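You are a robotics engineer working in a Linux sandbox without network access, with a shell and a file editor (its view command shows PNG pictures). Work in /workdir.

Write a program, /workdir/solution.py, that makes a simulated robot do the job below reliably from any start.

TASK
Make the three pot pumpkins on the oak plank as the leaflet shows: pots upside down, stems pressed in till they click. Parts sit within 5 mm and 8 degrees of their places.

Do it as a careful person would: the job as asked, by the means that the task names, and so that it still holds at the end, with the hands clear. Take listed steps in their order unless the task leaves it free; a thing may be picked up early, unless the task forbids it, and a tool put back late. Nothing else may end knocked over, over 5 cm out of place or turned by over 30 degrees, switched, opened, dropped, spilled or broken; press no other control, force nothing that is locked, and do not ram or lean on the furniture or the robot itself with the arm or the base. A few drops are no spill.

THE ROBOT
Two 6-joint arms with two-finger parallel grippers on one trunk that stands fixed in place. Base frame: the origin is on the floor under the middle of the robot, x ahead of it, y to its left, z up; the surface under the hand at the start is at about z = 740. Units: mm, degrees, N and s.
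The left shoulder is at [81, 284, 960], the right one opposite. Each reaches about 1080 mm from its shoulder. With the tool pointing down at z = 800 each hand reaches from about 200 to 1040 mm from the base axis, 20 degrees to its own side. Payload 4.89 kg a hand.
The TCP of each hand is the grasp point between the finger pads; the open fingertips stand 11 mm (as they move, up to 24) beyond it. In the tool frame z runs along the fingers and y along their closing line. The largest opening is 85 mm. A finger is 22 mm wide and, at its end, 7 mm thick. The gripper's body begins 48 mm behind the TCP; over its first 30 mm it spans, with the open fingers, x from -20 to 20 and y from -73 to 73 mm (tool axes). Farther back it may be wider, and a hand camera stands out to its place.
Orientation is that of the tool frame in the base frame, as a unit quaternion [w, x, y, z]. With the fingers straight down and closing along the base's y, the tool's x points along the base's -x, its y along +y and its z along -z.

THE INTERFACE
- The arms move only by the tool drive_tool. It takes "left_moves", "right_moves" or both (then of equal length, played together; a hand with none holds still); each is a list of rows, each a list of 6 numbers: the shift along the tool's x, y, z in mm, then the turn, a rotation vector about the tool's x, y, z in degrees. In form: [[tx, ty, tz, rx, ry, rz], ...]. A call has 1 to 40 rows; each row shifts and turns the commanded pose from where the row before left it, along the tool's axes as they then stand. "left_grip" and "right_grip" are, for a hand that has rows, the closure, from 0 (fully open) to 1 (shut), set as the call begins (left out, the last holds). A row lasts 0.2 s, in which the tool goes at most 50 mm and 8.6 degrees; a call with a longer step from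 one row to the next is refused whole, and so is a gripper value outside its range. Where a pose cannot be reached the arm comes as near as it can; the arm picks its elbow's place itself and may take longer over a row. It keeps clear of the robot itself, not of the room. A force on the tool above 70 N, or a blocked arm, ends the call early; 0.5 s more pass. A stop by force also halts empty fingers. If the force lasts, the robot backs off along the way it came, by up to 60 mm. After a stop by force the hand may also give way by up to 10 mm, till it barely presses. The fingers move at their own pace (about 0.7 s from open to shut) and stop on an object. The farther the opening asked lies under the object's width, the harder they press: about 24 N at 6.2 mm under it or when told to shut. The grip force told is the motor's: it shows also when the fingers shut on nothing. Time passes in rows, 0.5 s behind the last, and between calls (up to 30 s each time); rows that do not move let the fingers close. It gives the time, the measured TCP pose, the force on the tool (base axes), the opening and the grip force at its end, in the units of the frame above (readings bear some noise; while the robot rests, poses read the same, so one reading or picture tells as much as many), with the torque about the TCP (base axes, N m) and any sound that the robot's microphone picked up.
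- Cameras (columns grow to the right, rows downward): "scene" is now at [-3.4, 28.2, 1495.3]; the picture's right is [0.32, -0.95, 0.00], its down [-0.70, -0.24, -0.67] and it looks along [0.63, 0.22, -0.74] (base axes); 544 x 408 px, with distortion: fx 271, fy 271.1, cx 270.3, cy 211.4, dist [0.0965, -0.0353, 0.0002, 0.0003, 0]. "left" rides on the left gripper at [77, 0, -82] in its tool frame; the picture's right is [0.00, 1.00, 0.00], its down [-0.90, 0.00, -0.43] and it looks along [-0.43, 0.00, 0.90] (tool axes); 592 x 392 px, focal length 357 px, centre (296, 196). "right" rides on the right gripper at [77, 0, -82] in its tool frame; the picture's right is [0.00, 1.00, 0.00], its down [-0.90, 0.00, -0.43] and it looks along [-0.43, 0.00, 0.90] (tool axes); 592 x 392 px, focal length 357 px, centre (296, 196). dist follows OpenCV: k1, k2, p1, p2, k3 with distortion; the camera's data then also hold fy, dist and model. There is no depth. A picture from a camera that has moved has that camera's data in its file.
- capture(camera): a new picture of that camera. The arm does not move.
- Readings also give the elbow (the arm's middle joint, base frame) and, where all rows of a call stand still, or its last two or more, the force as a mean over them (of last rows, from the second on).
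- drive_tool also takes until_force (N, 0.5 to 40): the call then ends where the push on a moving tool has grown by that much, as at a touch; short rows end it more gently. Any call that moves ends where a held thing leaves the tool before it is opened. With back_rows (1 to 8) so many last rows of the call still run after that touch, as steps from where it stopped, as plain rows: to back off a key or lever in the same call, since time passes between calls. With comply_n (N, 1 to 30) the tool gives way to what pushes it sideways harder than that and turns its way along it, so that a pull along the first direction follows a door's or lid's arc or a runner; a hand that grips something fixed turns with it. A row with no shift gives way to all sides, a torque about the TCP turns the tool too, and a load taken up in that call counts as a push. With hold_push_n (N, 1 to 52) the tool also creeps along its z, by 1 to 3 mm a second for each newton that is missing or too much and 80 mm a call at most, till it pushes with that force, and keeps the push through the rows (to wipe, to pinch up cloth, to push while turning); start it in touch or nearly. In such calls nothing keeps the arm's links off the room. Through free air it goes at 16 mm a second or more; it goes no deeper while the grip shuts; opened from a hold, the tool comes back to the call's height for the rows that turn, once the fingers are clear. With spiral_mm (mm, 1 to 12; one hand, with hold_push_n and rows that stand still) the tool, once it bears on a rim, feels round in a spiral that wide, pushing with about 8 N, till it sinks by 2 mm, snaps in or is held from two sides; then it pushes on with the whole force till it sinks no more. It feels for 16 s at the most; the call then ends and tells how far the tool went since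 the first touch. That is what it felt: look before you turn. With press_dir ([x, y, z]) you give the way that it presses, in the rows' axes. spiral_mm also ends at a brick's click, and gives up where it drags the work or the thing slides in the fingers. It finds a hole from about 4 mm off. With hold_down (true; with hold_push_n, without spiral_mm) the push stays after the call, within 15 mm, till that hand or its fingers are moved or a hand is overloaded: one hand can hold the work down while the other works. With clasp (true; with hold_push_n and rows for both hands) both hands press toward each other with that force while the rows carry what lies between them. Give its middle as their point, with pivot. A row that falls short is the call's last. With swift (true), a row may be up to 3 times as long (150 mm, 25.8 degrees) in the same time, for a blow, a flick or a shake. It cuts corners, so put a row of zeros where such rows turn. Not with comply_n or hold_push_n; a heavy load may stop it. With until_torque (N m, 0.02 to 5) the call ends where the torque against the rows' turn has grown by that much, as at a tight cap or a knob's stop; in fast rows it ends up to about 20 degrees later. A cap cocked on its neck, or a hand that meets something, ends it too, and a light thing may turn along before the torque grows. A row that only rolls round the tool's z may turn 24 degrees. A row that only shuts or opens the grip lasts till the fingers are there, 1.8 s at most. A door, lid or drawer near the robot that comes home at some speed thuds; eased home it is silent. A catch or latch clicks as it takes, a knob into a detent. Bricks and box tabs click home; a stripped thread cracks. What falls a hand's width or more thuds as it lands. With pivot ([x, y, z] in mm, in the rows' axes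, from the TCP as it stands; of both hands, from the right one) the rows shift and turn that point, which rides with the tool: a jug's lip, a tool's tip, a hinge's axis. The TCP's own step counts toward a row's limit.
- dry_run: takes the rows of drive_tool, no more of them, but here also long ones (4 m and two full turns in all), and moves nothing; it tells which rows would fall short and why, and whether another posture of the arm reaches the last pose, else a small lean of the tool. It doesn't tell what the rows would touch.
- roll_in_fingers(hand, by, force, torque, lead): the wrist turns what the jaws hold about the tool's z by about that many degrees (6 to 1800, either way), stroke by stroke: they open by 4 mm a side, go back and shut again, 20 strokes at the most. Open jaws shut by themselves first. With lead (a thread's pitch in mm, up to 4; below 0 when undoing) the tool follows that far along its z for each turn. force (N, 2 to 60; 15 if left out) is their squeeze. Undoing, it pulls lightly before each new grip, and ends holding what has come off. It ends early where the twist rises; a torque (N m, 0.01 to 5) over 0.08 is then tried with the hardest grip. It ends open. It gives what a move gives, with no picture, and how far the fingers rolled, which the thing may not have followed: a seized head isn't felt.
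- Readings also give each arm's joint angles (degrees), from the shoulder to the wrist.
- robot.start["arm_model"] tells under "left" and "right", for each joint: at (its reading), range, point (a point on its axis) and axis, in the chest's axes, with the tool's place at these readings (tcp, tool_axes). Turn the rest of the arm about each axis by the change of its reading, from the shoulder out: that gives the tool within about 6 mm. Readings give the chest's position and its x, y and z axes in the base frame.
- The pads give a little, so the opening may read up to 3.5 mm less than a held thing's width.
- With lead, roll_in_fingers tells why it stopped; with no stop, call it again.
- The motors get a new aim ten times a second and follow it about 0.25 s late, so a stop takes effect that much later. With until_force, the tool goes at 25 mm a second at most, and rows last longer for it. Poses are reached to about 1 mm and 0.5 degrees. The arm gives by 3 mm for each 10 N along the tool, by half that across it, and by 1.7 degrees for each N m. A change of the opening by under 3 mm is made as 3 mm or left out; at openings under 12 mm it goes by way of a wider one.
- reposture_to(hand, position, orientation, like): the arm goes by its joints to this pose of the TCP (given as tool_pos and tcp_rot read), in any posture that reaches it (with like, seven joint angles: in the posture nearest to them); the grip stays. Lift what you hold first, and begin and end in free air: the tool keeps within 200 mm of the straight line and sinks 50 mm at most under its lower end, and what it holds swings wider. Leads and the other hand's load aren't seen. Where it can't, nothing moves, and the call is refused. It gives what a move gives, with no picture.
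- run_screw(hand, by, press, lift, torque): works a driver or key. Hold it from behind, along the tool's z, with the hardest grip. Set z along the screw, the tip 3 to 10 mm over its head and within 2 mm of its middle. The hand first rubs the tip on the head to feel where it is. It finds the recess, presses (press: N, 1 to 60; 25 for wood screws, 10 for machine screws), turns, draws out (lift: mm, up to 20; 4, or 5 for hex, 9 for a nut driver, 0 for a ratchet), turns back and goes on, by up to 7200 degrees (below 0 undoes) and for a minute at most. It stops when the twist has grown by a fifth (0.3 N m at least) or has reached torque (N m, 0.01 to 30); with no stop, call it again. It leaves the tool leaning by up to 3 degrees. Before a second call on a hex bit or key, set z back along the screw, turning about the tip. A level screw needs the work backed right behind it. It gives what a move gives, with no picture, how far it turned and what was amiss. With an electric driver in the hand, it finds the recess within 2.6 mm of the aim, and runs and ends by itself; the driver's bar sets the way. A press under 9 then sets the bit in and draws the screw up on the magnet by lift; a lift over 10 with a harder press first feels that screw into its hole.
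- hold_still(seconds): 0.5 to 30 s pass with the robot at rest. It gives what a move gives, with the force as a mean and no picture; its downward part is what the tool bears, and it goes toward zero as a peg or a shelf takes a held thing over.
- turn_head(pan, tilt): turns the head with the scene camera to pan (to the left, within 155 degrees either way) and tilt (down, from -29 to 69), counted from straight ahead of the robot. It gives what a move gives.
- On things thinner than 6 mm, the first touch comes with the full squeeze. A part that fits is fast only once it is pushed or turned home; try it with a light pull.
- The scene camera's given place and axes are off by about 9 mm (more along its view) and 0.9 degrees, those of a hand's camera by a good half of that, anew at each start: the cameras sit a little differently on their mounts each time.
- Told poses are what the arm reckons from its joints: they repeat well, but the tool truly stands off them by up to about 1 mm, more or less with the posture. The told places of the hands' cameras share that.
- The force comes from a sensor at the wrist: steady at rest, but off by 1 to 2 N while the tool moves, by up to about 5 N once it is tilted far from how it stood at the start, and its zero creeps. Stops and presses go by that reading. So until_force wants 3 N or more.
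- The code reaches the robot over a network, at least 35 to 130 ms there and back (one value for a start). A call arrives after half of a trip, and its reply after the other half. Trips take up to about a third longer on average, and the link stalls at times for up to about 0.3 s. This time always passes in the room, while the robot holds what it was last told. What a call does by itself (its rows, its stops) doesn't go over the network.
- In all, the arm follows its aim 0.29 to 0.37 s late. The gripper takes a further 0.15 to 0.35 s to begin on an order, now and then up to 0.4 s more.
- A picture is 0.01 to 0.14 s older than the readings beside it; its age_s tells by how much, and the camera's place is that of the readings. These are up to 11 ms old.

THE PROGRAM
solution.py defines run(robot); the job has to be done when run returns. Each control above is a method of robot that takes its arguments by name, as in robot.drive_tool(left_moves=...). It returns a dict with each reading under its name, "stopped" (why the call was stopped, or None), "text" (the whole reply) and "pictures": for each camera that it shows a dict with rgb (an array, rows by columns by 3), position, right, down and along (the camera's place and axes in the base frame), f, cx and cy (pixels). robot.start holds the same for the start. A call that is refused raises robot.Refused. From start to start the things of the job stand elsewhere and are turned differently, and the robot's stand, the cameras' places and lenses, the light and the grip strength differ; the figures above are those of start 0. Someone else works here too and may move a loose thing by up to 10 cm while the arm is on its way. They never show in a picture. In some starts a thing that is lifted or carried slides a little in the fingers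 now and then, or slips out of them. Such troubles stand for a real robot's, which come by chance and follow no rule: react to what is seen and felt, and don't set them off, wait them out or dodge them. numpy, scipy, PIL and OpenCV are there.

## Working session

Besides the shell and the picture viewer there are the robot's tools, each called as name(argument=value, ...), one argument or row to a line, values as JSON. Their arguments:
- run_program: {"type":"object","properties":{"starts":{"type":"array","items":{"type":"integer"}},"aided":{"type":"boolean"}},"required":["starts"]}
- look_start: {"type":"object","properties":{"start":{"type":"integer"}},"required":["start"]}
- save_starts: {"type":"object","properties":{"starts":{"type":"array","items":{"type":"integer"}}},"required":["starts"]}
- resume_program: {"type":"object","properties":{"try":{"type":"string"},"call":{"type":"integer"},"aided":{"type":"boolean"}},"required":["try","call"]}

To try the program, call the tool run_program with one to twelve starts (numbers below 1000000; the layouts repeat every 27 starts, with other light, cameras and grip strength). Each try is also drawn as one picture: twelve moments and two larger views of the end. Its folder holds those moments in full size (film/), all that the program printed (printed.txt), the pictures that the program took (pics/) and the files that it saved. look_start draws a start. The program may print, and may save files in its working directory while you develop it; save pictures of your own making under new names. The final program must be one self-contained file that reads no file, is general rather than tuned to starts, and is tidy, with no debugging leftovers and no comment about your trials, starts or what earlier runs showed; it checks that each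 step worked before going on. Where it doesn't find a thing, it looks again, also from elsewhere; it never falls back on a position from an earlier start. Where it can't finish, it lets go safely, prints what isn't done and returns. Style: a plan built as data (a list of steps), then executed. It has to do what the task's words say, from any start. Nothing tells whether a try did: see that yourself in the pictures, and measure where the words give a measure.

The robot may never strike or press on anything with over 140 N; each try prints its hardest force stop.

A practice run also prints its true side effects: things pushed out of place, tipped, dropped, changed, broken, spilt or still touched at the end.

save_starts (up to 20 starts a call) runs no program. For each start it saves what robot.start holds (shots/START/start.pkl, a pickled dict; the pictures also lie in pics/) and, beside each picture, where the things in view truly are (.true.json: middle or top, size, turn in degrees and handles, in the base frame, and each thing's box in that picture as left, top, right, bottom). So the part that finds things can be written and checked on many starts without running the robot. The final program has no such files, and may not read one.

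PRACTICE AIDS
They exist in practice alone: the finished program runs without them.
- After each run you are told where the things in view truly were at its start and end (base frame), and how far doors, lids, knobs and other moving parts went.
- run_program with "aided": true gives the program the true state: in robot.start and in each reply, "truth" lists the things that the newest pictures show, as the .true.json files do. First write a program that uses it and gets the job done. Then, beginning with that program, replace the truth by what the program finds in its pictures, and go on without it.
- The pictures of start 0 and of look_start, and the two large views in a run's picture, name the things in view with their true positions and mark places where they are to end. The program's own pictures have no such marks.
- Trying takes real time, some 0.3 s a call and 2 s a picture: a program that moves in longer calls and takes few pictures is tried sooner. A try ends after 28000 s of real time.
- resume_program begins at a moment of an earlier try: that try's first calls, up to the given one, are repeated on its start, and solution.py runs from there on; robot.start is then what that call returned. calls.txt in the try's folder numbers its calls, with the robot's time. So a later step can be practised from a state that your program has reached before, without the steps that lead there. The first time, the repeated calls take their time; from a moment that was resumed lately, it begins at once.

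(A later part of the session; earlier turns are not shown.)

```bash
cd /workdir && cat dev/p2a_hand.py dev/p2b_kit.py
```

```text
# ---------------------------------------------------------------- the hand

MOUNT = pose((76.85, 0, -81.45), np.array([Y, unit((-0.9034, 0, -0.4288)), unit((-0.4288, 0, 0.9034))]).T)
WIDEST = 85.0
PAD_WIDTH, PAD_LENGTH = 22.0, 37.5


def fingertip(gap):
    """How far the fingertips stand beyond the TCP; they swing forward as they close."""
    return np.sqrt(57.15 ** 2 - (gap / 2 - 5.4) ** 2) - 32.4


def mirrored(*boxes):
    return [(Block((-x, low, back), (x, high, front)), (0, 0, 0))
            for x, inner, outer, back, front in boxes for low, high in ((inner, outer), (-outer, -inner))]


@lru_cache(maxsize=None)
def fingers(gap):
    """Pads, their backs, the knuckles and the links, at an opening."""
    y, tip = gap / 2, fingertip(gap)
    return Group(mirrored((11, y, y + 7.5, tip - PAD_LENGTH, tip), (8, y + 7, y + 14, tip - 40, tip - 7),
                          (19.5, y, y + 17, tip - 56, tip - 39), (14, y + 12, y + 31, tip - 62, tip - 42),
                          (19.5, 0.5 * y, max(y + 30, 60), -100, tip - 54)))


PALM = Group([(Block((-16, -30, -62), (16, 30, -48)), (0, 0, 0)), (Block((-20, -45, -92), (20, 45, -60)), (0, 0, 0)),
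              (Lathe([(0, -145), (39, -145), (39, -88), (0, -88)]), (0, 0, 0)),
              (Lathe([(0, -300), (42, -300), (42, -145), (0, -145)]), (0, 0, 0)),
              (Block((64, -21, -112), (101, 21, -76)), (0, 0, 0)), (Block((36, -6, -120), (70, 6, -92)), (0, 0, 0)),
              (Block((-53, -18, -118), (-28, 18, -78)), (0, 0, 0))])


@lru_cache(maxsize=None)
def hand_points(gap):
    """Points on the hand, and the room that each should keep: none at the pads, more farther back."""
    points = np.vstack([shape.skin(3.8 if i < 4 else 9) for i, (shape, _) in enumerate(fingers(gap).members)]
                       + [PALM.skin(14)])
    return points, np.interp(fingertip(gap) - points[:, 2], (20, 45, 100), (0, 1.5, 6))


Grasp = namedtuple("Grasp", "tool width opening cost")


def pinches(contact, closing, tilt, width, dip, slack=16.0, cost=0.0):
    """Both ways to close along a level line through a point, with the tool tilted about that line.

    The pads reach down by dip below the point; slack is how much wider the fingers come in.
    """
    side = np.cross(closing, -Z)
    lean, level = np.sin(np.radians(tilt)), np.cos(np.radians(tilt))
    along, across = lean * side - level * Z, level * side + lean * Z
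    inside = min(PAD_WIDTH / 2, 0.5 * dip / (abs(lean) + 1e-9))
    depth = (dip - inside * abs(lean)) / level
    tcp = contact + (depth - fingertip(width)) * along + np.sign(lean) * (PAD_WIDTH / 2 - inside) * across
    return jaws(tcp, along, closing, width, slack, cost)


def jaws(tcp, along, closing, width, slack, cost):
    """A grasp and its twin with the camera on the other side."""
    return [Grasp(pose(tcp, np.array([np.cross(y, along), y, along]).T), width, min(width + slack, WIDEST), cost)
            for y in (unit(closing), -unit(closing))]


# ----------------------------------------------------------------- the kit
# A part's frame is the one in which it ends up on the plank: z points up, and
# the origin lies on its axis where it bears on what is under it.

TABLE = 740.0
BOARD_TOP, RACK_TOP, PLANK_TOP = 9.0, 31.0, 20.0
POT_SPOTS = [(-335, 0, BOARD_TOP), (-225, 0, BOARD_TOP), (-128, 0, BOARD_TOP)]
COLLAR_SPOTS = [(x, -47, 17) for x in (85, 175, 265)]
LEAF_SPOTS = [(x, 34.5, 23) for x in (85, 175, 265)]
RACK_SPOTS = [(350, y, RACK_TOP) for y in (-60, 0, 60)]
BOSS_SPOTS = [(x, 0, PLANK_TOP) for x in (-98, 12, 108)]
PEG = [(0, -18.6), (3.5, -18.6), (5.5, -15.4), (5.5, 0)]

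# Saturation and hue of (log R/G, log G/B) against the white table.
COLOURS = {"card": (0.32, 65), "oak": (0.53, 53), "clay": (0.66, 42), "burlap": (0.48, 59), "green": (0.82, 103),
           "yellow": (1.04, 78), "red": (0.9, 28), "bark": (0.13, 74), "cork": (0.48, 62), "glaze": (0.6, 135),
           "wood": (0.42, 60)}


def pedestal(radius, top, pin):
    return Lathe([(0, BOARD_TOP - top), (radius, BOARD_TOP - top), (radius, 0), (4.5, 0), (4.5, pin), (0, pin)], (2, 4))


def boss(radius):
    return Lathe([(0, 0), (radius, 0), (radius, 1.6), (radius - 2.1, 5.2), (0, 5.2)], (1, 3))


def pleats(count, radius, z, phase):
    return radius * ring(96) + (z + 1.5 * np.cos(count * np.radians(np.arange(96) * 3.75 - phase)))[:, None] * Z


def maple():
    half = np.array([(0, -13), (7.4, -13.4), (13.2, -11.1), (19.3, -8), (25.3, -5.3), (18.4, 4.1), (22.1, 7.5),
                     (25.2, 12.3), (24.8, 15.1), (28.3, 23.8), (20, 22.2), (18, 24), (9.6, 19.9), (9.2, 27.2),
                     (7.6, 32.7), (5.2, 32.5), (0, 43.1)])
    outline = np.r_[half, half[-2:0:-1] * (-1, 1)]
    return Sheet([np.c_[outline, 0.1 + (outline / (28, 43)) ** 2 @ (1.84, 4.6)]], (7.3, 1.2), 0, 1.5)


BOARD = Group([(Block((-390, -95, 0), (390, 95, BOARD_TOP), bevel=1.2), (0, 0, 0)),
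               (Block((-15.3, -75.5, BOARD_TOP), (15.3, 75.5, RACK_TOP), [(0, y, 6.5) for _, y, _ in RACK_SPOTS]),
                (RACK_SPOTS[0][0], 0, 0))]
              + [(pedestal(14, spot[2], 5), spot) for spot in COLLAR_SPOTS]
              + [(pedestal(12, spot[2], 4), spot) for spot in LEAF_SPOTS])
PLANK = Group([(Block((-154.5, -52.5, 0), (154.5, 52.5, PLANK_TOP), bevel=2.2), (0, 0, 0))]
              + [(boss(radius), spot) for radius, spot in zip((35.7, 28.9, 22.1), BOSS_SPOTS)])

# top: the height at which the next part bears; period: the turn that makes no difference, 0 for any;
# rests: how the part can lie on a flat top; colours: points on it with the hue that they show.
Kind = namedtuple("Kind", "shape top period grasps rests colours")


def grounded(shape, T):
    """The pose turned like T, with the shape's middle over the origin and its lowest point at z = 0."""
    points = apply(T, shape.skin(1.5))
    return shift(*-apply(T, shape.box.mean(0))[:2], -points[:, 2].min()) @ T


def lying(shape, pitch):
    return grounded(shape, turn(Y, 90 - pitch))


def pot(rim, band, shoulder, base, height, mouth, floor):
    shape = Lathe([(mouth, 0), (rim - 0.7, 0), (rim, 0.7), (rim - 0.8, band), (shoulder, band),
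                   (base + 0.15, height - 0.8), (base - 0.7, height), (6.25, height), (6.25, height - 5.5),
                   (floor, height - 5.5)], (0, 3, 6, 7, 8))
    inward = unit((floor - mouth, 0, height - 5.5))
    chord = np.sqrt((mouth + band * inward[0] / inward[2]) ** 2 - (PAD_WIDTH / 2) ** 2)
    wall = np.array([(rim - 0.8 + chord) / 2, 0, band])
    grasps = jaws(wall + (11 - fingertip(10)) * inward, inward, np.cross(Y, inward), rim - 0.8 - chord, 16, 0)
    for tilt, (share, cost) in itertools.product(range(0, 80, 10), ((0.56, 0), (0.64, 0.7), (0.72, 1.8))):
        z = share * height
        width = 2 * np.interp(z, (band, height), (shoulder, base))
        along = turn(Y, -tilt)[:3, :3] @ -Z
        lowest = z * Z + np.sin(np.radians(tilt)) * (12 * along + PAD_WIDTH / 2 * np.cross(along, Y))
        grasps += jaws(lowest - fingertip(width) * along, along, Y, width, 20, cost)
    pitch = -np.degrees(np.arctan2(rim - 0.8 - base, height - 0.8 - band))
    return Kind(shape, height, 0, grasps, [shift(z=height) @ turn(X, 180), np.eye(4), lying(shape, pitch)],
                [("clay", shape.skin(14))])


def collar():
    shape = Sheet([pleats(14, 26.8, 1.6, 9), pleats(12, 24.4, 5.8, 1)], (7.6, 5.5), 1.5, 5.0)
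    grasps = [grasp for way, tilt, (dip, cost) in itertools.product(ring(24)[:12], range(-50, 60, 10), ((6, 0), (4, 0.6), (1.2, 4)))
              for grasp in pinches((0, 0, 1.6), way, tilt, 53.6, dip, cost=cost)]
    return Kind(shape, 8.0, 180, grasps, [np.eye(4)], [("burlap", 17 * ring(24) + 5.5 * Z)])


def leaf(colour):
    lines = (((0, 23.8, 3.3), X, 56.6, 0), ((0, 15, 2.4), Y, 56.3, 1.5))
    grasps = [grasp for (point, way, width, extra), tilt, (dip, cost) in
              itertools.product(lines, range(-55, 60, 5), ((9, 0), (6, 0.6), (2.2, 4)))
              for grasp in pinches(np.array(point), way, tilt, width, dip, cost=cost + extra)]
    blade = np.array([(x, y, 1.5) for x, y in ((0, 12), (0, 20), (0, 28), (8, 12), (16, 17), (13, 8), (13, -2), (17, -4))])
    return Kind(maple(), 1.5, 360, grasps, [np.eye(4)], [(colour, np.r_[blade, blade * (-1, 1, 1)])])


def stem(shape, colour, waist, radius, pitch, period=0):
    """waist: the height at which it is held, radius: its radius there."""
    middle, ends = shape.bent(np.array([waist * Z]))[0], shape.box[:, 2]
    grasps = []
    for way, tilt in itertools.product(ring(24 if period else 1), (0, 15, 30, 40, 50, 60, 75, 90)):
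        along = np.sin(np.radians(tilt)) * way - np.cos(np.radians(tilt)) * Z
        low = np.radians(np.clip(tilt + pitch, 35, 90))
        for depth, cost in ((8, 0), (min(7, (radius - 1.5 - PAD_WIDTH / 2 * np.cos(low)) / np.sin(low)), 0.4)):
            for slack, extra in ((16, 0), (5, 1.5)):
                grasps += jaws(middle + (depth - fingertip(2 * radius)) * along, along, np.cross(Z, way), 2 * radius,
                               slack, cost + extra)
    for way in ring(8 if period else 1):
        grasps += jaws(ends.mean() * Z + (4 - fingertip(np.ptp(ends))) * way, way, Z, np.ptp(ends), 10, 6)
    spine = shape.bent(np.linspace((19 if pitch else 5) * Z, (ends[1] - 5) * Z, 3))
    body = (spine[:, None] + 0.45 * radius * ring(4)).reshape(-1, 3)
    return Kind(shape, 0, period, grasps, [lying(shape, pitch)],
                [("wood", np.linspace(-14 * Z, -5 * Z, 3)), (colour, body)])


TWIG = Lathe(PEG + [(9.3, 0), (8.9, 6), (8.1, 24), (7.6, 41.2), (0, 41.2)], (1, 4, 7),
             [(z, 4.1 * (z / 41.2) ** 2) for z in np.linspace(0, 41.2, 8)])
CORK = Lathe(PEG + [(10.1, 0), (10.5, 0.5), (10.6, 34.8), (9.8, 35.6), (0, 35.6)], (1, 4, 7))
KNOB = Lathe(PEG + [(10.8, 0), (10.8, 2.9), (8.9, 4.4), (6.1, 7.1), (5.7, 13.5), (9.2, 17.2), (14.8, 20.3), (15.9, 25),
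                    (13.4, 28.2), (8.3, 32), (0, 34)], (1, 4))


def slab(shape, colour, top):
    (left, near, _), (right, far, _) = shape.box
    face = np.array([(x, y, top) for x in np.linspace(left + 15, right - 15, 14) for y in (near + 10, far - 10)])
    return Kind(shape, top, 360, [], [np.eye(4)], [(colour, face)])


KINDS = {
    "board": slab(BOARD, "card", BOARD_TOP),
    "plank": slab(PLANK, "oak", PLANK_TOP),
    "large pot": pot(45.8, 18.7, 42.6, 27.8, 82, 40.2, 24),
    "middle pot": pot(38.8, 15.9, 35.4, 24, 70, 33.4, 19),
    "little pot": pot(31.8, 13, 28.4, 20.9, 58, 26.6, 16),
    **dict.fromkeys(("first collar", "second collar", "third collar"), collar()),
    "green leaf": leaf("green"),
    "yellow leaf": leaf("yellow"),
    "red leaf": leaf("red"),
    "birch stem": stem(TWIG, "bark", 19, 8.3, 0, period=360),
    "cork stem": stem(CORK, "cork", 17, 10.5, 0),
    "knob stem": stem(KNOB, "glaze", 23.5, 15.7, 12),
}
```

```bash
cd /workdir && cat dev/p3_fit.py dev/p3b_calib.py
```

```text
# ------------------------------------------------------------------ vision

def sample(image, pixels):
    flat = pixels.reshape(-1, 2).astype(np.float32)
    padded = np.r_[flat, np.zeros((-len(flat) % 1024, 2), np.float32)].reshape(-1, 1024, 2)
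    values = cv2.remap(image, padded, None, cv2.INTER_LINEAR, borderMode=cv2.BORDER_REPLICATE)
    return values.reshape(-1, *image.shape[2:])[:len(flat)].reshape(pixels.shape[:-1] + image.shape[2:])


class View:
    """A picture of a hand camera, with the tool's pose and opening when it was taken."""
    EDGE_WEIGHTS = np.float32([[0.3, 0.5, 0.2], [0.9, -0.9, 0], [0.35, 0.35, -0.7]])

    def __init__(self, picture, arm):
        axes = Rotation.from_matrix(np.array([picture[k] for k in ("right", "down", "along")]).T)
        self.told = pose(picture["position"], axes.as_matrix())
        self.tool = self.told @ inv(MOUNT)
        self.arm, self.gap, self.rgb = arm, arm.gap, picture["rgb"]
        self.focal, self.centre = picture["f"], np.array([picture["cx"], picture["cy"]]) - 0.5
        self.smooth = cv2.GaussianBlur(np.float32(self.rgb), (0, 0), 0.7)
        self.channels = cv2.transform(self.smooth, self.EDGE_WEIGHTS)
        logs = np.log(self.smooth + 6)
        self.chroma = logs[..., :2] - logs[..., 1:]
        white = self.chroma[(norm(self.chroma, axis=-1) < 0.16) & (self.smooth[..., 1] > 140)]
        self.chroma -= np.median(white, 0) if len(white) > 3000 else np.float32((0.03, 0.02))

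    @property
    def pose(self):
        return self.told @ self.arm.correction

    def project(self, points):
        local = apply(inv(self.pose), points)
        return local[..., :2] / np.maximum(local[..., 2:], 1) * self.focal + self.centre

    def rays(self, pixels):
        return unit(np.c_[(pixels - self.centre) / self.focal, np.ones(len(pixels))])

    def covers(self, pixels, border=4):
        return ((pixels > border) & (pixels < 2 * self.centre - border)).all(-1)

    def sees(self, points, solids=()):
        """Which points lie in the picture, hidden neither by the fingers nor by the solids."""
        seen = self.covers(self.project(points))
        way = self.pose[:3, 3] - points[seen]
        steps = np.cumsum(np.linspace(1.2, 3.5, 50))[:, None, None]
        free = nearest(solids, points[seen] + steps * unit(way)).min(0, initial=np.inf) > -0.45
        steps = np.linspace(50, 140, 31)[:, None, None]
        near_lens = self.pose[:3, 3] - np.minimum(steps, norm(way, axis=1)[:, None]) * unit(way)
        seen[seen] = free & (nearest([(fingers(round(self.gap)), self.tool)], near_lens).min(0, initial=np.inf) > 1.0)
        return seen

    def likeness(self, colour, pixels):
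        """How much the pixels look like a colour, from 0 to 1."""
        saturation, hue = COLOURS[colour]
        off = sample(self.chroma, pixels) @ turn(Z, hue)[:2, :2] - (saturation, 0)
        return np.exp(-0.5 * ((off / (0.04 + 0.15 * saturation, 0.035 + 0.07 * saturation)) ** 2).sum(-1))

    def edge_maps(self, slack):
        """For eight directions, how clear an edge across it lies within slack pixels."""
        dx, dy = (cv2.Sobel(self.channels, cv2.CV_32F, *order) / 4 for order in ((1, 0), (0, 1)))
        light = cv2.blur(self.channels[..., 0], (7, 7)) + 30
        change = np.array([norm(x * dx + y * dy, axis=-1) / light for x, y, _ in np.float32(ring(16)[:8])])
        change = np.maximum(change - np.roll(change, 4, 0), 0)
        return maximum_filter(change / (change + 0.07), (1, 2 * slack + 1, 2 * slack + 1))

    def outline(self, shape, T, solids, step):
        """Visible edge points of a posed shape, their pixels and the edges' normals in the picture."""
        points, ways = shape.edges(apply(inv(T), self.pose[:3, 3]), step)
        points, ways = apply(T, points), ways @ T[:3, :3].T
        seen = self.sees(points, [(shape, T), *solids])
        points, ways = points[seen], ways[seen]
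        pixels = self.project(points)
        return points, pixels, unit(self.project(points + ways * 0.1) - pixels)[:, ::-1] * (1, -1)

    def contrast(self, pixels, normals, reach):
        """Relative change of colour across edges, every half pixel within reach of them."""
        offsets = np.arange(-reach - 1, reach + 1.25, 0.5)
        lines = pixels[:, None] + offsets[:, None] * normals[:, None]
        aside = 1.2 * normals[:, None, ::-1] * (1, -1)
        colours = sum(sample(self.channels, lines + k * aside) for k in (-1, 0, 1)) / 3
        change = norm(colours[:, 4:] - colours[:, :-4], axis=-1)
        light = cv2.blur(colours[:, 2:-2, 0], (13, 1))
        return offsets[2:-2], change, change / (light + 30)

    def match(self, pixels, normals, spread):
        """For each model edge the offset of the likeliest edge in the picture, and its strength."""
        offsets, change, relative = self.contrast(pixels, normals, int(2.5 * spread) + 2)
        left, middle, right = change[:, :-2], change[:, 1:-1], change[:, 2:]
        strength = relative[:, 1:-1] / (relative[:, 1:-1] + 0.07)
        merit = ((middle >= left) & (middle > right)) * strength * np.exp(-0.5 * (offsets[1:-1] / spread) ** 2)
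        best = np.arange(len(pixels)), merit.argmax(1)
        fine = 0.25 * (right[best] - left[best]) / np.maximum(2 * middle[best] - left[best] - right[best], 1e-6)
        return offsets[1:-1][best[1]] + np.clip(fine, -0.25, 0.25), strength[best] * (merit[best] > 0.02)


Fit = namedtuple("Fit", "pose support points spread")


def fit(shape, guess, views, doubt, solids=(), frame=np.eye(3), reach=4.0):
    """Moves a shape till its edges meet those in the views.

    doubt: how far (mm) and how turned (degrees) the guess may be along the axes of frame;
    reach: how many pixels off the edges are looked for at first.
    """
    middle = apply(guess, shape.box.mean(0))
    about = pose(middle, frame)
    step = float(np.clip(round(norm(np.ptp(shape.box, axis=0)) / 45), 1.5, 6))
    doubt, six, T = np.array(doubt, float), np.zeros(6), guess
    for spread in np.maximum(reach * 0.72 ** np.arange(8), 1.2):
        rows, gaps, strengths = [], [], []
        for view in views:
            points, pixels, normals = view.outline(shape, T, solids, step)
            if len(points) < 6:
                continue
            arm = points - apply(T, shape.box.mean(0))
            motions = [np.tile(axis, (len(points), 1)) for axis in frame.T]
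            motions += [np.radians(np.cross(axis, arm)) for axis in frame.T]
            rows.append(np.array([((view.project(points + 0.1 * m) - pixels) * normals).sum(1) * 10 for m in motions]).T)
            gap, strength = view.match(pixels, normals, spread)
            gaps.append(gap)
            strengths.append(strength)
        if not rows:
            return Fit(guess, 0.0, 0, doubt)
        J, gap, strength = np.vstack(rows), np.hstack(gaps), np.hstack(strengths)
        move = np.zeros(6)
        for _ in range(4):
            weight = 0.5 * strength ** 2 / (1 + ((gap - J @ move) / (0.6 * spread)) ** 2)
            information = J.T @ (weight[:, None] * J) + np.diag(doubt ** -2)
            move = np.linalg.solve(information, J.T @ (weight * gap) - six / doubt ** 2)
        six += move
        T = about @ twist(six) @ inv(about) @ guess
    support = np.mean(strength * np.exp(-0.5 * (gap - J @ move) ** 2))
    return Fit(T, float(support), len(gap), np.sqrt(np.diag(inv(information))))



def agreement(kind, T, views, solids=()):
    """How well the colours of a posed part are those in the views, from 0 to 1."""
    shares = []
    for colour, points in kind.colours:
        points = apply(T, points)
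        values = np.hstack([view.likeness(colour, view.project(points))[view.sees(points, solids)] for view in views])
        if len(values):
            shares.append(values.mean())
    return float(np.prod(shares) ** (1 / len(shares))) if shares else 0.0


def proposals(kind, view, floor):
    """Scored poses in which a part may be lying in a view; floor gives the height of the top under (x, y)."""
    size = norm(np.ptp(kind.shape.box, axis=0))
    step, eye = np.clip(size / 30, 3, 10), view.pose[:3, 3]
    ground = np.stack(np.meshgrid(*[np.arange(-600, 600, step)] * 2, [0]), -1).reshape(-1, 3) + (*eye[:2], TABLE)
    ground = ground[view.covers(view.project(ground)) & (norm(ground - eye, axis=1) < 1.9 * (eye[2] - TABLE))]
    ground[:, 2] = floor(ground)
    tiles = (view.project(ground) // 200) @ (1, 10)
    maps = view.edge_maps(int(np.ceil(0.6 * step * view.focal / (eye[2] - TABLE))))
    found = []
    for rest in kind.rests:
        upright = kind.period == 0 and abs(rest[2, 2]) > 0.99
        for azimuth in [0] if upright else np.arange(0, 360, min(10, 230 * step / size)):
            T, hues = turn(Z, azimuth) @ rest, np.ones(len(ground))
            kept = np.arange(len(ground))
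            for colour, points in kind.colours:
                pixels = view.project(ground[kept, None] + apply(T, points[::1 + len(points) // 15]))
                hues[kept] *= (view.likeness(colour, pixels) * view.covers(pixels)).mean(1) ** (1 / len(kind.colours))
                kept = kept[hues[kept] > 0.3]
            kept = kept[np.argsort(-hues[kept])[:800]]
            for tile in np.unique(tiles[kept]):
                here = kept[tiles[kept] == tile]
                points, ways = kind.shape.edges(apply(inv(T), eye - ground[here].mean(0)), np.clip(round(size / 20), 3, 12))
                points, ways = apply(T, points), ways @ T[:3, :3].T
                middle = ground[here].mean(0) + points
                along = view.project(middle + ways) - view.project(middle)
                bins = np.round(np.arctan2(along[:, 0], -along[:, 1]) * 8 / np.pi).astype(int) % 8
                pixels = view.project(ground[here, None] + points)
                inside = view.covers(pixels)
                column, row = np.moveaxis((pixels * inside[..., None] + 0.5).astype(int), -1, 0)
                scores = ((maps[bins, row, column] * inside).mean(1)) * hues[here] ** 0.5
                found += [(scores[i], shift(*ground[here[i]]) @ T) for i in np.argsort(-scores)[:2]]
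    return found


def calibrate(arm, views):
    """Finds how a camera truly sits on its hand: rays to one feature from two views have to meet."""
    sift, features, pairs = cv2.SIFT_create(contrastThreshold=0.015), [], []
    for view in views:
        grey = cv2.resize(cv2.cvtColor(view.rgb, cv2.COLOR_RGB2GRAY), None, fx=2, fy=2, interpolation=cv2.INTER_CUBIC)
        keys, looks = sift.detectAndCompute(grey, None)
        features.append((view.rays((cv2.KeyPoint_convert(keys) - 0.75) / 2), looks))
    for i, j in itertools.combinations(range(len(views)), 2):
        pairs += [(i, j, *features[i][0][best.queryIdx], *features[j][0][best.trainIdx])
                  for best, second in cv2.BFMatcher().knnMatch(features[i][1], features[j][1], k=2)
                  if best.distance < 0.75 * second.distance]
    pairs = np.reshape(pairs, (-1, 8))
    told = np.array([view.told for view in views])

    def meet(six):
        first, second = ((told @ twist(six))[pairs[:, k].astype(int)] for k in (0, 1))
        a = np.einsum("nij,nj->ni", first[:, :3, :3], pairs[:, 2:5])
        b = np.einsum("nij,nj->ni", second[:, :3, :3], pairs[:, 5:8])
        across, between = np.cross(a, b), second[:, :3, 3] - first[:, :3, 3]
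        sine = norm(across, axis=1) + 1e-9
        height = first[:, 2, 3] + a[:, 2] * (np.cross(between, b) * across).sum(1) / sine ** 2 - TABLE
        return (between * across).sum(1) / sine, (height > -20) & (height < 160) & (sine > 0.12)

    six = np.zeros(6)
    for limit in (12, 3, 1.5):
        misses, sound = meet(six)
        sound &= abs(misses) < limit
        if sound.sum() < 60:
            return False
        six = least_squares(lambda x: meet(x)[0][sound], six, loss="soft_l1", f_scale=0.3).x
    arm.correction = twist(six)
    note("calibrated", arm.name, six, sound.sum(), np.median(abs(meet(six)[0][sound])).round(2))  # DEV
    return True
```

```bash
cd /workdir && cat dev/p4_arm.py dev/p5_bench.py
```

```text
# ---------------------------------------------------------------- the arms

class Stuck(Exception):
    """Something cannot be found, reached or done."""


def pointing(azimuth, tilt):
    """The tool pointing down, then tilted toward the azimuth; its camera is on the other side."""
    return turn(Z, azimuth) @ turn(Y, 180 - tilt)


class Arm:
    """An arm with its kinematics, its commanded pose, its camera's correction and its load."""

    def __init__(self, robot, name):
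        self.robot, self.name, self.side = robot, name, 1 if name == "left" else -1
        model = robot.start["arm_model"][name]
        points, axes = np.array(model["point"]), np.array(model["axis"])
        self.base = points[0] + robot.start["chest position"]
        self.upper, self.fore = (norm(np.cross(points[b] - points[a], axes[1])) for a, b in ((1, 3), (3, 4)))
        self.offset = abs((points[6] - points[0]) @ axes[1])
        self.wrist = abs((points[6] - points[5]) @ axes[5])
        self.reach = abs((model["tcp"] - points[5]) @ axes[6])
        self.limits = np.delete(np.array(model["range"]), 2, 0)
        self.reading = robot.start
        self.aim = self.tool
        self.home = shift(500, 560 * self.side, 1120) @ pointing(0, 0)
        self.correction = np.eye(4)
        self.held = self.grip = None

    @property
    def tool(self):
        w, *vector = self.reading[self.name + "_tcp_rot"]
        return pose(self.reading[self.name + "_tool_pos"], Rotation.from_quat([*vector, w]).as_matrix())

    @property
    def gap(self):
        return float(np.clip(self.reading[self.name + "_finger_gap"], 0, WIDEST))

    def forward(self, joints):
        """Tool poses, and the elbow and the three wrist joints, for rows of joint angles."""
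        q = np.radians(joints)[:, :, None]
        out = np.cos(q[:, 0]) * X - self.side * np.sin(q[:, 0]) * Y
        aside = self.side * np.cross(Z, out)
        forearm = q[:, 1] + q[:, 2]
        tilt = q[:, 3] - forearm
        ahead, down = np.cos(tilt) * out + np.sin(tilt) * Z, np.sin(tilt) * out - np.cos(tilt) * Z
        links = np.stack([self.upper * (np.sin(q[:, 1]) * out + np.cos(q[:, 1]) * Z),
                          self.fore * (np.sin(forearm) * out + np.cos(forearm) * Z),
                          -self.offset * aside, self.wrist * ahead], 1)
        places = self.base + np.cumsum(links, 1)
        z = np.sin(q[:, 4]) * down - np.cos(q[:, 4]) * aside
        x = -np.cos(q[:, 5]) * ahead - self.side * np.sin(q[:, 5]) * np.cross(ahead, z)
        tools = np.tile(np.eye(4), (len(q), 1, 1))
        tools[:, :3] = np.stack([x, np.cross(z, x), z, places[:, 3] + self.reach * z], -1)
        return tools, places

    def inverse(self, tools):
        """Joint angles, elbow up, for tool poses; NaN out of reach."""
        x, z = tools[:, :3, 0], tools[:, :3, 2]
        wrist = tools[:, :3, 3] - self.reach * z - self.base
        with np.errstate(invalid="ignore"):
            pan = np.arctan2(wrist[:, 1], wrist[:, 0]) + self.side * np.arcsin(self.offset / norm(wrist[:, :2], axis=1))
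            out = np.c_[np.cos(pan), np.sin(pan), 0 * pan]
            tilt = np.arctan2((z * out).sum(1), -z[:, 2])
            ahead = np.cos(tilt)[:, None] * out + np.sin(tilt)[:, None] * Z
            r, h = (wrist * out).sum(1) - self.wrist * np.cos(tilt), wrist[:, 2] - self.wrist * np.sin(tilt)
            elbow = np.arccos((r * r + h * h - self.upper ** 2 - self.fore ** 2) / (2 * self.upper * self.fore))
            lift = np.arctan2(r, h) - np.arctan2(self.fore * np.sin(elbow), self.upper + self.fore * np.cos(elbow))
            yaw = np.arccos(-self.side * (z * np.cross(Z, out)).sum(1))
        roll = np.arctan2(-self.side * (x * np.cross(ahead, z)).sum(1), -(x * ahead).sum(1))
        return np.degrees(np.c_[-self.side * pan, lift, elbow, tilt + lift + elbow, yaw, roll])

    def strain(self, tools):
        """A cost for poses near the joints' ends or with the arm stretched out; infinite beyond them."""
        joints = self.inverse(tools)
        spare = np.minimum(joints - self.limits[:, 0], self.limits[:, 1] - joints) - (2, 2, 10, 2, 2, 2)
        spare[:, 4] = 62 - abs(joints[:, 4] - 90)
        cost = ((1 - np.clip(spare / (6, 6, 30, 6, 6, 6), 0, 1)) ** 2).sum(1) * 2
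        return np.where((spare > 0).all(1), cost, np.inf)

    def room(self, tools, gap, solids, load=None):
        """For each tool pose, how much room the arm, the hand and some points that it carries have to spare."""
        points, kept = hand_points(round(gap))
        if load is not None:
            points, kept = np.r_[points, load], np.r_[kept, np.zeros(len(load))]
        points = np.einsum("nij,pj->npi", tools[:, :3, :3], points, optimize=True) + tools[:, None, :3, 3]
        places = self.forward(self.inverse(tools))[1]
        balls = np.concatenate([places, (places[:, 1:] + places[:, :-1]) / 2], 1)
        links = nearest(solids, balls, 100.0) - (80, 68, 68, 68, 62, 55, 55)
        forearm = unit(places[:, 0] - places[:, 1])[:, None]
        away = points[:, ::12] - places[:, 1:2]
        own = norm(away - np.maximum((away * forearm).sum(-1, keepdims=True), 0) * forearm, axis=-1) - 75
        return np.min([(nearest(solids, points, 20.0) - kept).min(1), links.min(1), own.min(1)], 0)

    def swing(self, start, end):
        """Poses, closely spaced, through which the joints turn evenly from one pose to another."""
        first, last = self.inverse(np.array([start, end]))
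        return self.forward(np.linspace(first, last, int(abs(last - first).max() * 2) + 8))[0]

    def drive(self, poses, gap=None, **options):
        """One row to each pose in turn; tells whether the arm got through without a stop."""
        if gap is not None:
            options[self.name + "_grip"] = float(np.clip(1 - gap / WIDEST, 0, 1))
        for first in range(0, len(poses), 40):
            way = [self.aim, *poses[first:first + 40]]
            rows = [untwist(inv(a) @ b).round(4).tolist() for a, b in zip(way, way[1:])]
            self.reading = self.robot.drive_tool(**{self.name + "_moves": rows}, **options)
            note_drive(self, way, options)  # DEV
            self.aim = way[-1]
            if self.reading["stopped"]:
                line = np.vstack([straight(a, b, 20) for a, b in zip(way, way[1:])])
                misses = norm(line[:, :3, 3] - self.tool[:3, 3], axis=1)
                self.aim = line[misses.argmin()] if "until_force" in options and misses.min() < 3 else self.tool
                return False
        return True

    def slide(self, target, step=20.0, **options):
        """A straight move in rows of at most step mm."""
        change = untwist(inv(self.aim) @ target)
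        count = int(max(norm(change[:3]) / step, norm(change[3:]) / 5)) + 1
        return self.drive(straight(self.aim, target, count)[1:], **options)

    def open(self, gap):
        self.drive([self.aim], gap)


def paced(path, pace):
    """Picks from closely spaced poses those for rows that start and end gently; pace 1 is the fastest allowed."""
    steps = inv(path[:-1]) @ path[1:]
    turned = np.degrees(Rotation.from_matrix(steps[:, :3, :3]).magnitude())
    rows = np.r_[0, np.cumsum(np.maximum(norm(steps[:, :3, 3], axis=1) / 47, turned / 8.1) + 1e-9)] / pace
    count = int(np.ceil(rows[-1] + 1))
    speeds = np.r_[0.5, np.ones(count - 2), 0.5] if count > 2 else np.ones(count)
    at = np.interp(np.cumsum(speeds) / speeds.sum() * rows[-1], rows, np.arange(len(path)))
    before = np.minimum(at.astype(int), len(steps) - 1)
    return np.array([path[i] @ twist(untwist(steps[i]) * (t - i)) for i, t in zip(before, at)])


# --------------------------------------------------------------- the bench

class Thing:
    """A part of the kit and where it was last seen."""

    def __init__(self, name):
        self.name, self.kind, self.pose = name, KINDS[name], None
        self.shape = self.kind.shape
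        self.skin = self.shape.skin(6 if self.kind.grasps else 30)

    @property
    def middle(self):
        return apply(self.pose, self.shape.box.mean(0))

    def spot(self, offset):
        return self.pose @ shift(*offset)


TABLE_TOP = Block((-1500, -2000, TABLE - 300), (3000, 2000, TABLE))
UNSEEN = Block((-1500, -2000, TABLE), (3000, 2000, TABLE + 130))
LEAFLET = Block((0, -900, 0), (400, 900, 290))
BACK_ROW = Group([(Block(low, high), (0, 0, 0)) for low, high in (
    ((-20, 225, 0), (400, 900, 45)), ((-30, 400, 0), (400, 900, 125)), ((15, -900, 0), (400, -380, 70)))])
IDLE_HAND = Block((-190, -190, -30), (130, 190, 450))


class Bench:
    """What is known of the table, and moving and looking above it."""

    def __init__(self, robot):
        self.robot = robot
        self.arms = [Arm(robot, name) for name in ("left", "right")]
        self.things = {name: Thing(name) for name in KINDS}
        self.board, self.plank = self.things["board"], self.things["plank"]
        self.surroundings = [(UNSEEN, np.eye(4))]
        self.views = []

    def fence(self):
        """Keeps the hands off the leaflet behind the plank and off the tools beside it."""
        ahead = shift(*self.plank.pose[:2, 3], TABLE) @ turn(Z, wrap(heading(self.plank.pose[:3, 1]), 180))
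        self.surroundings = [(TABLE_TOP, np.eye(4)), (BACK_ROW, ahead), (LEAFLET, ahead @ shift(60) @ turn(Y, 32))]

    def placed(self, *without):
        """The things that stand on the table, as (shape, pose) pairs."""
        loads = [arm.held for arm in self.arms]
        return [(thing.shape, thing.pose) for thing in self.things.values()
                if thing.pose is not None and thing not in without and thing not in loads]

    def obstacles(self, arm, *without):
        idle = [(IDLE_HAND, shift(*other.home[:3, 3])) for other in self.arms if other is not arm]
        return self.placed(*without) + self.surroundings + idle

    def room(self, arm, tools, gap):
        load = apply(arm.grip, arm.held.skin) if arm.held else None
        return arm.room(tools, gap, self.obstacles(arm), load)

    def route(self, arm, target, gap):
        """Free stretches from where the arm is to the target, the lowest first; None if there are none."""
        def room(tools):
            return np.min([self.room(arm, tools, g) for g in {round(arm.gap), round(gap)}], 0)

        def raised(tool, rise):
            inward = unit((arm.base - tool[:3, 3]) * (1, 1, 0))
            options = np.array([shift(*(rise * (Z + pull * inward))) @ tool for pull in (0, 0.4, 0.8)])
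            return options[arm.strain(options).argmin()]

        ends = np.array([arm.aim, target])
        for rises in sorted(itertools.product((0, 45, 110, 200), repeat=2), key=sum):
            corners = [ends[0], *[raised(end, rise) for end, rise in zip(ends, rises) if rise], ends[1]]
            if np.isnan(arm.inverse(np.array(corners))).any():
                continue
            stretches = [arm.swing(a, b) for a, b in zip(corners, corners[1:])]
            tools = np.vstack([paced(stretch, 0.3) for stretch in stretches])
            from_ends = norm(tools[:, None, :3, 3] - ends[:, :3, 3], axis=-1)
            if (room(tools) > np.minimum((room(ends) + 0.08 * from_ends).min(1), 11) - 1.5).all():
                return stretches
        return None

    def travel(self, arm, target, gap=None):
        """Takes the hand to a pose in free air, after sending the other hand out of the way."""
        for other in self.arms:
            if other is not arm and target is not arm.home and norm(other.aim[:3, 3] - other.home[:3, 3]) > 5:
                self.travel(other, other.home, WIDEST)
        for _ in range(3):
            stretches = self.route(arm, target, arm.gap if gap is None else gap)
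            if stretches is None:
                break
            rows = [paced(stretch, 0.75 if arm.held else 1.0) for stretch in stretches]
            through = arm.drive(np.vstack([np.r_[row, row[-1:]] for row in rows]), gap)
            miss = untwist(inv(target) @ arm.tool)
            if through and norm(miss[:3]) < 3 and norm(miss[3:]) < 2:
                return
            arm.aim = arm.tool
        raise Stuck(f"the {arm.name} hand found no free way")

    def capture(self, arm):
        view = View(self.robot.capture(camera=arm.name)["pictures"][arm.name], arm)
        self.views.append(view)
        note_view(self, view)  # DEV
        return view

    def look(self, arm, point, distance, wanted):
        """Takes a picture of a point with the tool turned as nearly as wanted; None where the arm can't."""
        turns = np.array([pointing(azimuth, tilt) for azimuth in range(0, 360, 15) for tilt in range(-55, 50, 10)])
        cameras = turns @ MOUNT
        tools = turns.copy()
        sights = cameras[:, :3, :3] @ unit((0, -0.33 if arm.held else -0.08, 1))
        tools[:, :3, 3] = point - distance * sights - cameras[:, :3, 3]
        costs = arm.strain(tools) + np.degrees(Rotation.from_matrix(turns[:, :3, :3] @ wanted[:3, :3].T).magnitude()) / 20
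        gap = arm.gap if arm.held else WIDEST
        for i in np.argsort(costs)[:np.isfinite(costs).sum()]:
            if self.room(arm, tools[i:i + 1], gap)[0] > 10 and self.route(arm, tools[i], gap):
                self.travel(arm, tools[i], None if arm.held else gap)
                return self.capture(arm)
        return None

    def floor(self, points):
        """The height of the table, the board or the plank under each point."""
        heights = np.full(len(points), TABLE)
        for slab in (self.board, self.plank):
            if slab.pose is not None:
                over = (abs(apply(inv(slab.pose), points)[:, :2]) < slab.shape.box[1, :2]).all(1)
                heights[over] = TABLE + slab.kind.top
        return heights

    def settle(self, thing, guess, views, play):
        """Fits a thing near a guess that may be off by play mm; gives the fit and how well it is borne out."""
        solids = self.placed(thing)
        if thing.kind.grasps:
            upright = abs(guess[2, 2]) > 0.9
            lean = min(play, 4) if upright else 3 * play
            doubt = (play, play, min(play, 4), lean, lean, 3 * play)
        else:
            doubt = (play, play, 0.7, 0.1, 0.1, play / 4)
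        result = fit(thing.shape, guess, views, doubt, solids, reach=1.5 + play)
        return result, result.support * agreement(thing.kind, result.pose, views, solids) ** 0.5

    def search(self, thing, views):
        """The pose of a thing that the views bear out best, and how well."""
        floor = self.floor if thing.kind.grasps else lambda points: TABLE
        found = sorted(itertools.chain(*(proposals(thing.kind, view, floor) for view in views)), key=lambda f: -f[0])
        others, tried, best = self.placed(thing), [], (0.0, None)
        for _, guess in found:
            ends = apply(guess, thing.shape.box * (1, 0, 0) if not thing.kind.grasps else thing.shape.box * Z)
            if any(norm(ends - old, axis=1).max() < 9 for old in tried):
                continue
            if np.mean(nearest(others, apply(guess, thing.skin)) < -3) > 0.2:
                continue
            tried.append(ends)
            result, merit = self.settle(thing, guess, views, 4)
            note("    try", round(_, 2), apply(guess, thing.shape.box.mean(0)), round(result.support, 2), round(merit, 2), result.points)  # DEV
            best = max(best, (merit, result.pose), key=lambda b: b[0])
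            if len(tried) == 8:
                break
        return best
```

```bash
cd /workdir && cat dev/d_notes.py dev/e3.py dev/fake.py dev/t8.py dev/lib2.py
```

```text
import pickle, time, builtins
np.set_printoptions(precision=1, suppress=True, linewidth=200)
_LOG = open('log.txt', 'w')
_T = {'truth': {}, 'calls': 0, 't0': time.time()}
def note(*a): builtins.print(*a, file=_LOG, flush=True)
def note_truth(o):
    for t in o.get('truth', []) or []:
        _T['truth'].setdefault('last', []).append(t)
def note_drive(arm, way, options):
    o = arm.reading; h = arm.name
    extra = [l for l in o['text'].split('\n') if not l.startswith(('left', 'right', 'clock', 'chest', 'head', 'stopped', 'truth'))]
    note(f"  d{_T['calls']} t={o['clock']} {h[0]} n={len(way)-1} to {way[-1][:3,3]} err {np.array(o[h+'_tool_pos'])-way[-1][:3,3]} F {o[h+'_contact_force']} gap {o[h+'_finger_gap']} {o[h+'_grasp_force']}",
         {k[-5:]: round(v, 2) if isinstance(v, float) else v for k, v in options.items()}, (o['stopped'] or '')[:90], extra or '')
def note_view(bench, view):
    n = len(bench.views) - 1; o = _T['capture']
    pickle.dump(dict(picture=o['pictures'][view.arm.name], arm=view.arm.name, gap=view.gap, truth=o.get('truth'), correction=view.arm.correction,
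                     held=view.arm.held and view.arm.held.name, grip=view.arm.grip, poses={k: t.pose for k, t in bench.things.items()}), open(f'v{n:03d}.pkl', 'wb'))
    note(f"  v{n} call {_T['calls']} real {time.time()-_T['t0']:.0f}")
class Counted:
    def __init__(s, robot): s.r = robot; s.start = robot.start; s.Refused = robot.Refused
    def __getattr__(s, k):
        def call(**a):
            o = getattr(s.r, k)(**a); _T['calls'] += 1; _T[k] = o
            return o
        return call

SURVEY = {"left": [((-230, 20), 330, 0, -25), ((-120, 50), 280, 60, 10), ((0, 110), 280, 0, 15), ((30, 110), 280, -75, 10),
                   ((60, 120), 270, 165, -20), ((170, 50), 280, 75, 5), ((260, 0), 320, -30, -25), ((170, 20), 250, -120, 0)],
          "right": [((220, 0), 320, 0, -25), ((180, 60), 280, 80, 15), ((290, 70), 280, 0, 15), ((400, -30), 320, 10, -25),
                    ((390, 70), 270, 160, -20), ((350, 0), 270, -80, 10), ((360, -50), 270, 100, 10), ((240, -70), 250, -130, 0)]}
def run(robot):
    robot = Counted(robot)
    b = Bench(robot)
    tr = {t['name']: t for t in robot.start['truth']}
    left, right = b.arms
    b.look(left, np.array([740, 190, TABLE]), 500, pointing(0, 0))
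    for t, n in ((b.board, 'pumpkin parts board'), (b.plank, 'oak display plank')):
        t.pose = shift(*tr[n]['centre'][:2], TABLE) @ turn(Z, tr[n]['yaw'])
    for n, spot in zip(('large pot', 'middle pot', 'little pot'), POT_SPOTS):
        b.things[n].pose = b.board.spot(spot) @ KINDS[n].rests[0]
    b.fence()
    for arm in b.arms:
        for (x, y), d, az, tilt in SURVEY[arm.name]:
            note('look', x, y, b.look(arm, apply(b.board.pose, (x, y, 10)), d, pointing(az, tilt)) is not None)
import pickle,json,sys,os,numpy as np
class Fake:
    class Refused(Exception): pass
    def __init__(s,n,G):
        s.G=G; s.start=pickle.load(open(f'/workdir/shots/{n}/start.pkl','rb')); s.o=dict(s.start); s.o['text']=''; s.o['stopped']=None
        s.start['truth']=json.load(open(f'/workdir/shots/{n}/pics/000_scene.true.json'))['things']
        s.T={h:G['Arm'](s,h).tool for h in ('left','right')}
    def drive_tool(s,**k):
        G=s.G; o=s.o=dict(s.o)
        for h in ('left','right'):
            rows=k.get(h+'_moves')
            if rows:
                assert len(rows)<=40
                for r in rows:
                    assert np.linalg.norm(r[:3])<=50 and np.linalg.norm(r[3:])<=8.6,r
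                    s.T[h]=s.T[h]@G['twist'](np.array(r))
                q=G['Rotation'].from_matrix(s.T[h][:3,:3]).as_quat(); o[h+'_tool_pos']=s.T[h][:3,3].tolist(); o[h+'_tcp_rot']=[q[3],*q[:3]]; o['clock']=round(o['clock']+.2*len(rows)+.6,1)
                if h+'_grip' in k: o[h+'_finger_gap']=85*(1-k[h+'_grip'])
        return o
    def capture(s,camera):
        C=s.T[camera]@s.G['MOUNT']; p=dict(s.start['pictures'][camera]); p.update(position=C[:3,3],right=C[:3,0],down=C[:3,1],along=C[:3,2])
        return dict(pictures={camera:p})
if __name__=='__main__':
    os.makedirs('/tmp/fk',exist_ok=True); os.chdir('/tmp/fk')
    for n in sys.argv[1:]:
        G={'__name__':'sol'}; exec(compile(open('/workdir/solution.py').read(),'/workdir/solution.py','exec'),G); G['run'](Fake(int(n),G)); print(open('log.txt').read()[-400:])
exec(open('dev/lib2.py').read())
import sys
class R: start=pickle.load(open('shots/0/start.pkl','rb'))
LOG=[]
def note(*a): LOG.append(a)
ims=[]
for d in SURV[int(sys.argv[1])::2]:
    V,A=loadrun(d); tr=truth(V); b=Bench(R); t=time.time(); out=[]
    c=A['left'].correction; A['left'].correction=np.eye(4)
    for n in ('board','plank'):
        m,T=b.search(b.things[n],V[:1]); b.things[n].pose=T; out.append(f"{n} {m:.2f} {(T[:2,3]-tr[n]['centre'][:2]).round()} {wrap(heading(T[:,0])-tr[n]['yaw']):.0f}")
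    A['left'].correction=c
    for n in ('board','plank'):
        T=b.things[n].pose
        for play in (10,3): f,m=b.settle(b.things[n],T,V,play); T=f.pose
        m2=b.settle(b.things[n],T@turn(Z,180),V,3)[1]
        b.things[n].pose=T; out.append(f"| {m:.2f}/{m2:.2f} {(T[:3,3]-(*tr[n]['centre'][:2],740)).round(1)} {wrap(heading(T[:,0])-tr[n]['yaw']):.0f}")
    print(d[-2:],*out,round(time.time()-t)); out=[]
    for n,s in zip(list(KINDS)[2:11],POT_SPOTS+COLLAR_SPOTS+LEAF_SPOTS):
        th=b.things[n]; f,m=b.settle(th,b.board.spot(s)@th.kind.rests[0],V[1:],2); th.pose=f.pose; out.append(f'{m:.2f}')
    print('   ',*out)
    for n in ('knob stem','cork stem','birch stem'):
        t=time.time(); LOG.clear(); th=b.things[n]; m,T=b.search(th,V[9:]); th.pose=T
        if T is None: print('   ',n,'none'); continue
        false=max([l[4] for l in LOG if norm(l[2]-tr[n]['centre'])>15],default=0)
        print('   ',n,round(m,2),'false',false,(th.middle-tr[n]['centre']).round(1),round(angle(T[:3,2],Z)-tr[n]['tilt']),round(time.time()-t))
import glob,os
PARTS_=sorted(os.path.basename(f)[:-3] for f in glob.glob('/workdir/dev/p[1-9]*.py')); exec(open('/workdir/dev/lib.py').read())
def note(*a): print(*a)
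TN={'oak display plank':'plank','pumpkin parts board':'board','large pumpkin pot':'large pot','middle pumpkin pot':'middle pot','little pumpkin pot':'little pot','green maple leaf':'green leaf','yellow maple leaf':'yellow leaf','red maple leaf':'red leaf','birch twig stem':'birch stem','cork stem':'cork stem','green knob stem':'knob stem'}
class DA:
    def __init__(s,name): s.name=name; s.correction=np.eye(4); s.gap=85; s.held=None; s.cast=np.zeros(2)
def loadrun(d,sel=None):
    arms={h:DA(h) for h in ('left','right')}; V={}
    for f in sorted(glob.glob(d+'/v*.pkl')):
        n=int(f[-7:-4])
        if sel is not None and n not in sel: continue
        o=pickle.load(open(f,'rb')); a=arms[o['arm']]; a.gap=o['gap']; a.correction=o['correction']; a.cast=o.get('cast',a.cast); v=View(o['picture'],a); v.o=o; v.n=n; V[n]=v
    if os.path.exists(d+'/he.pkl'):
        for h,c in pickle.load(open(d+'/he.pkl','rb')).items(): arms[h].correction=c
    return (list(V.values()) if sel is None else V),arms
def truth(V):
    out={}
    for v in V:
        for t in v.o['truth'] or []:
            if t['name'] in TN: out[TN[t['name']]]=t
    return out
SURV=sorted(glob.glob('/workdir/runs/010_*'))
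```

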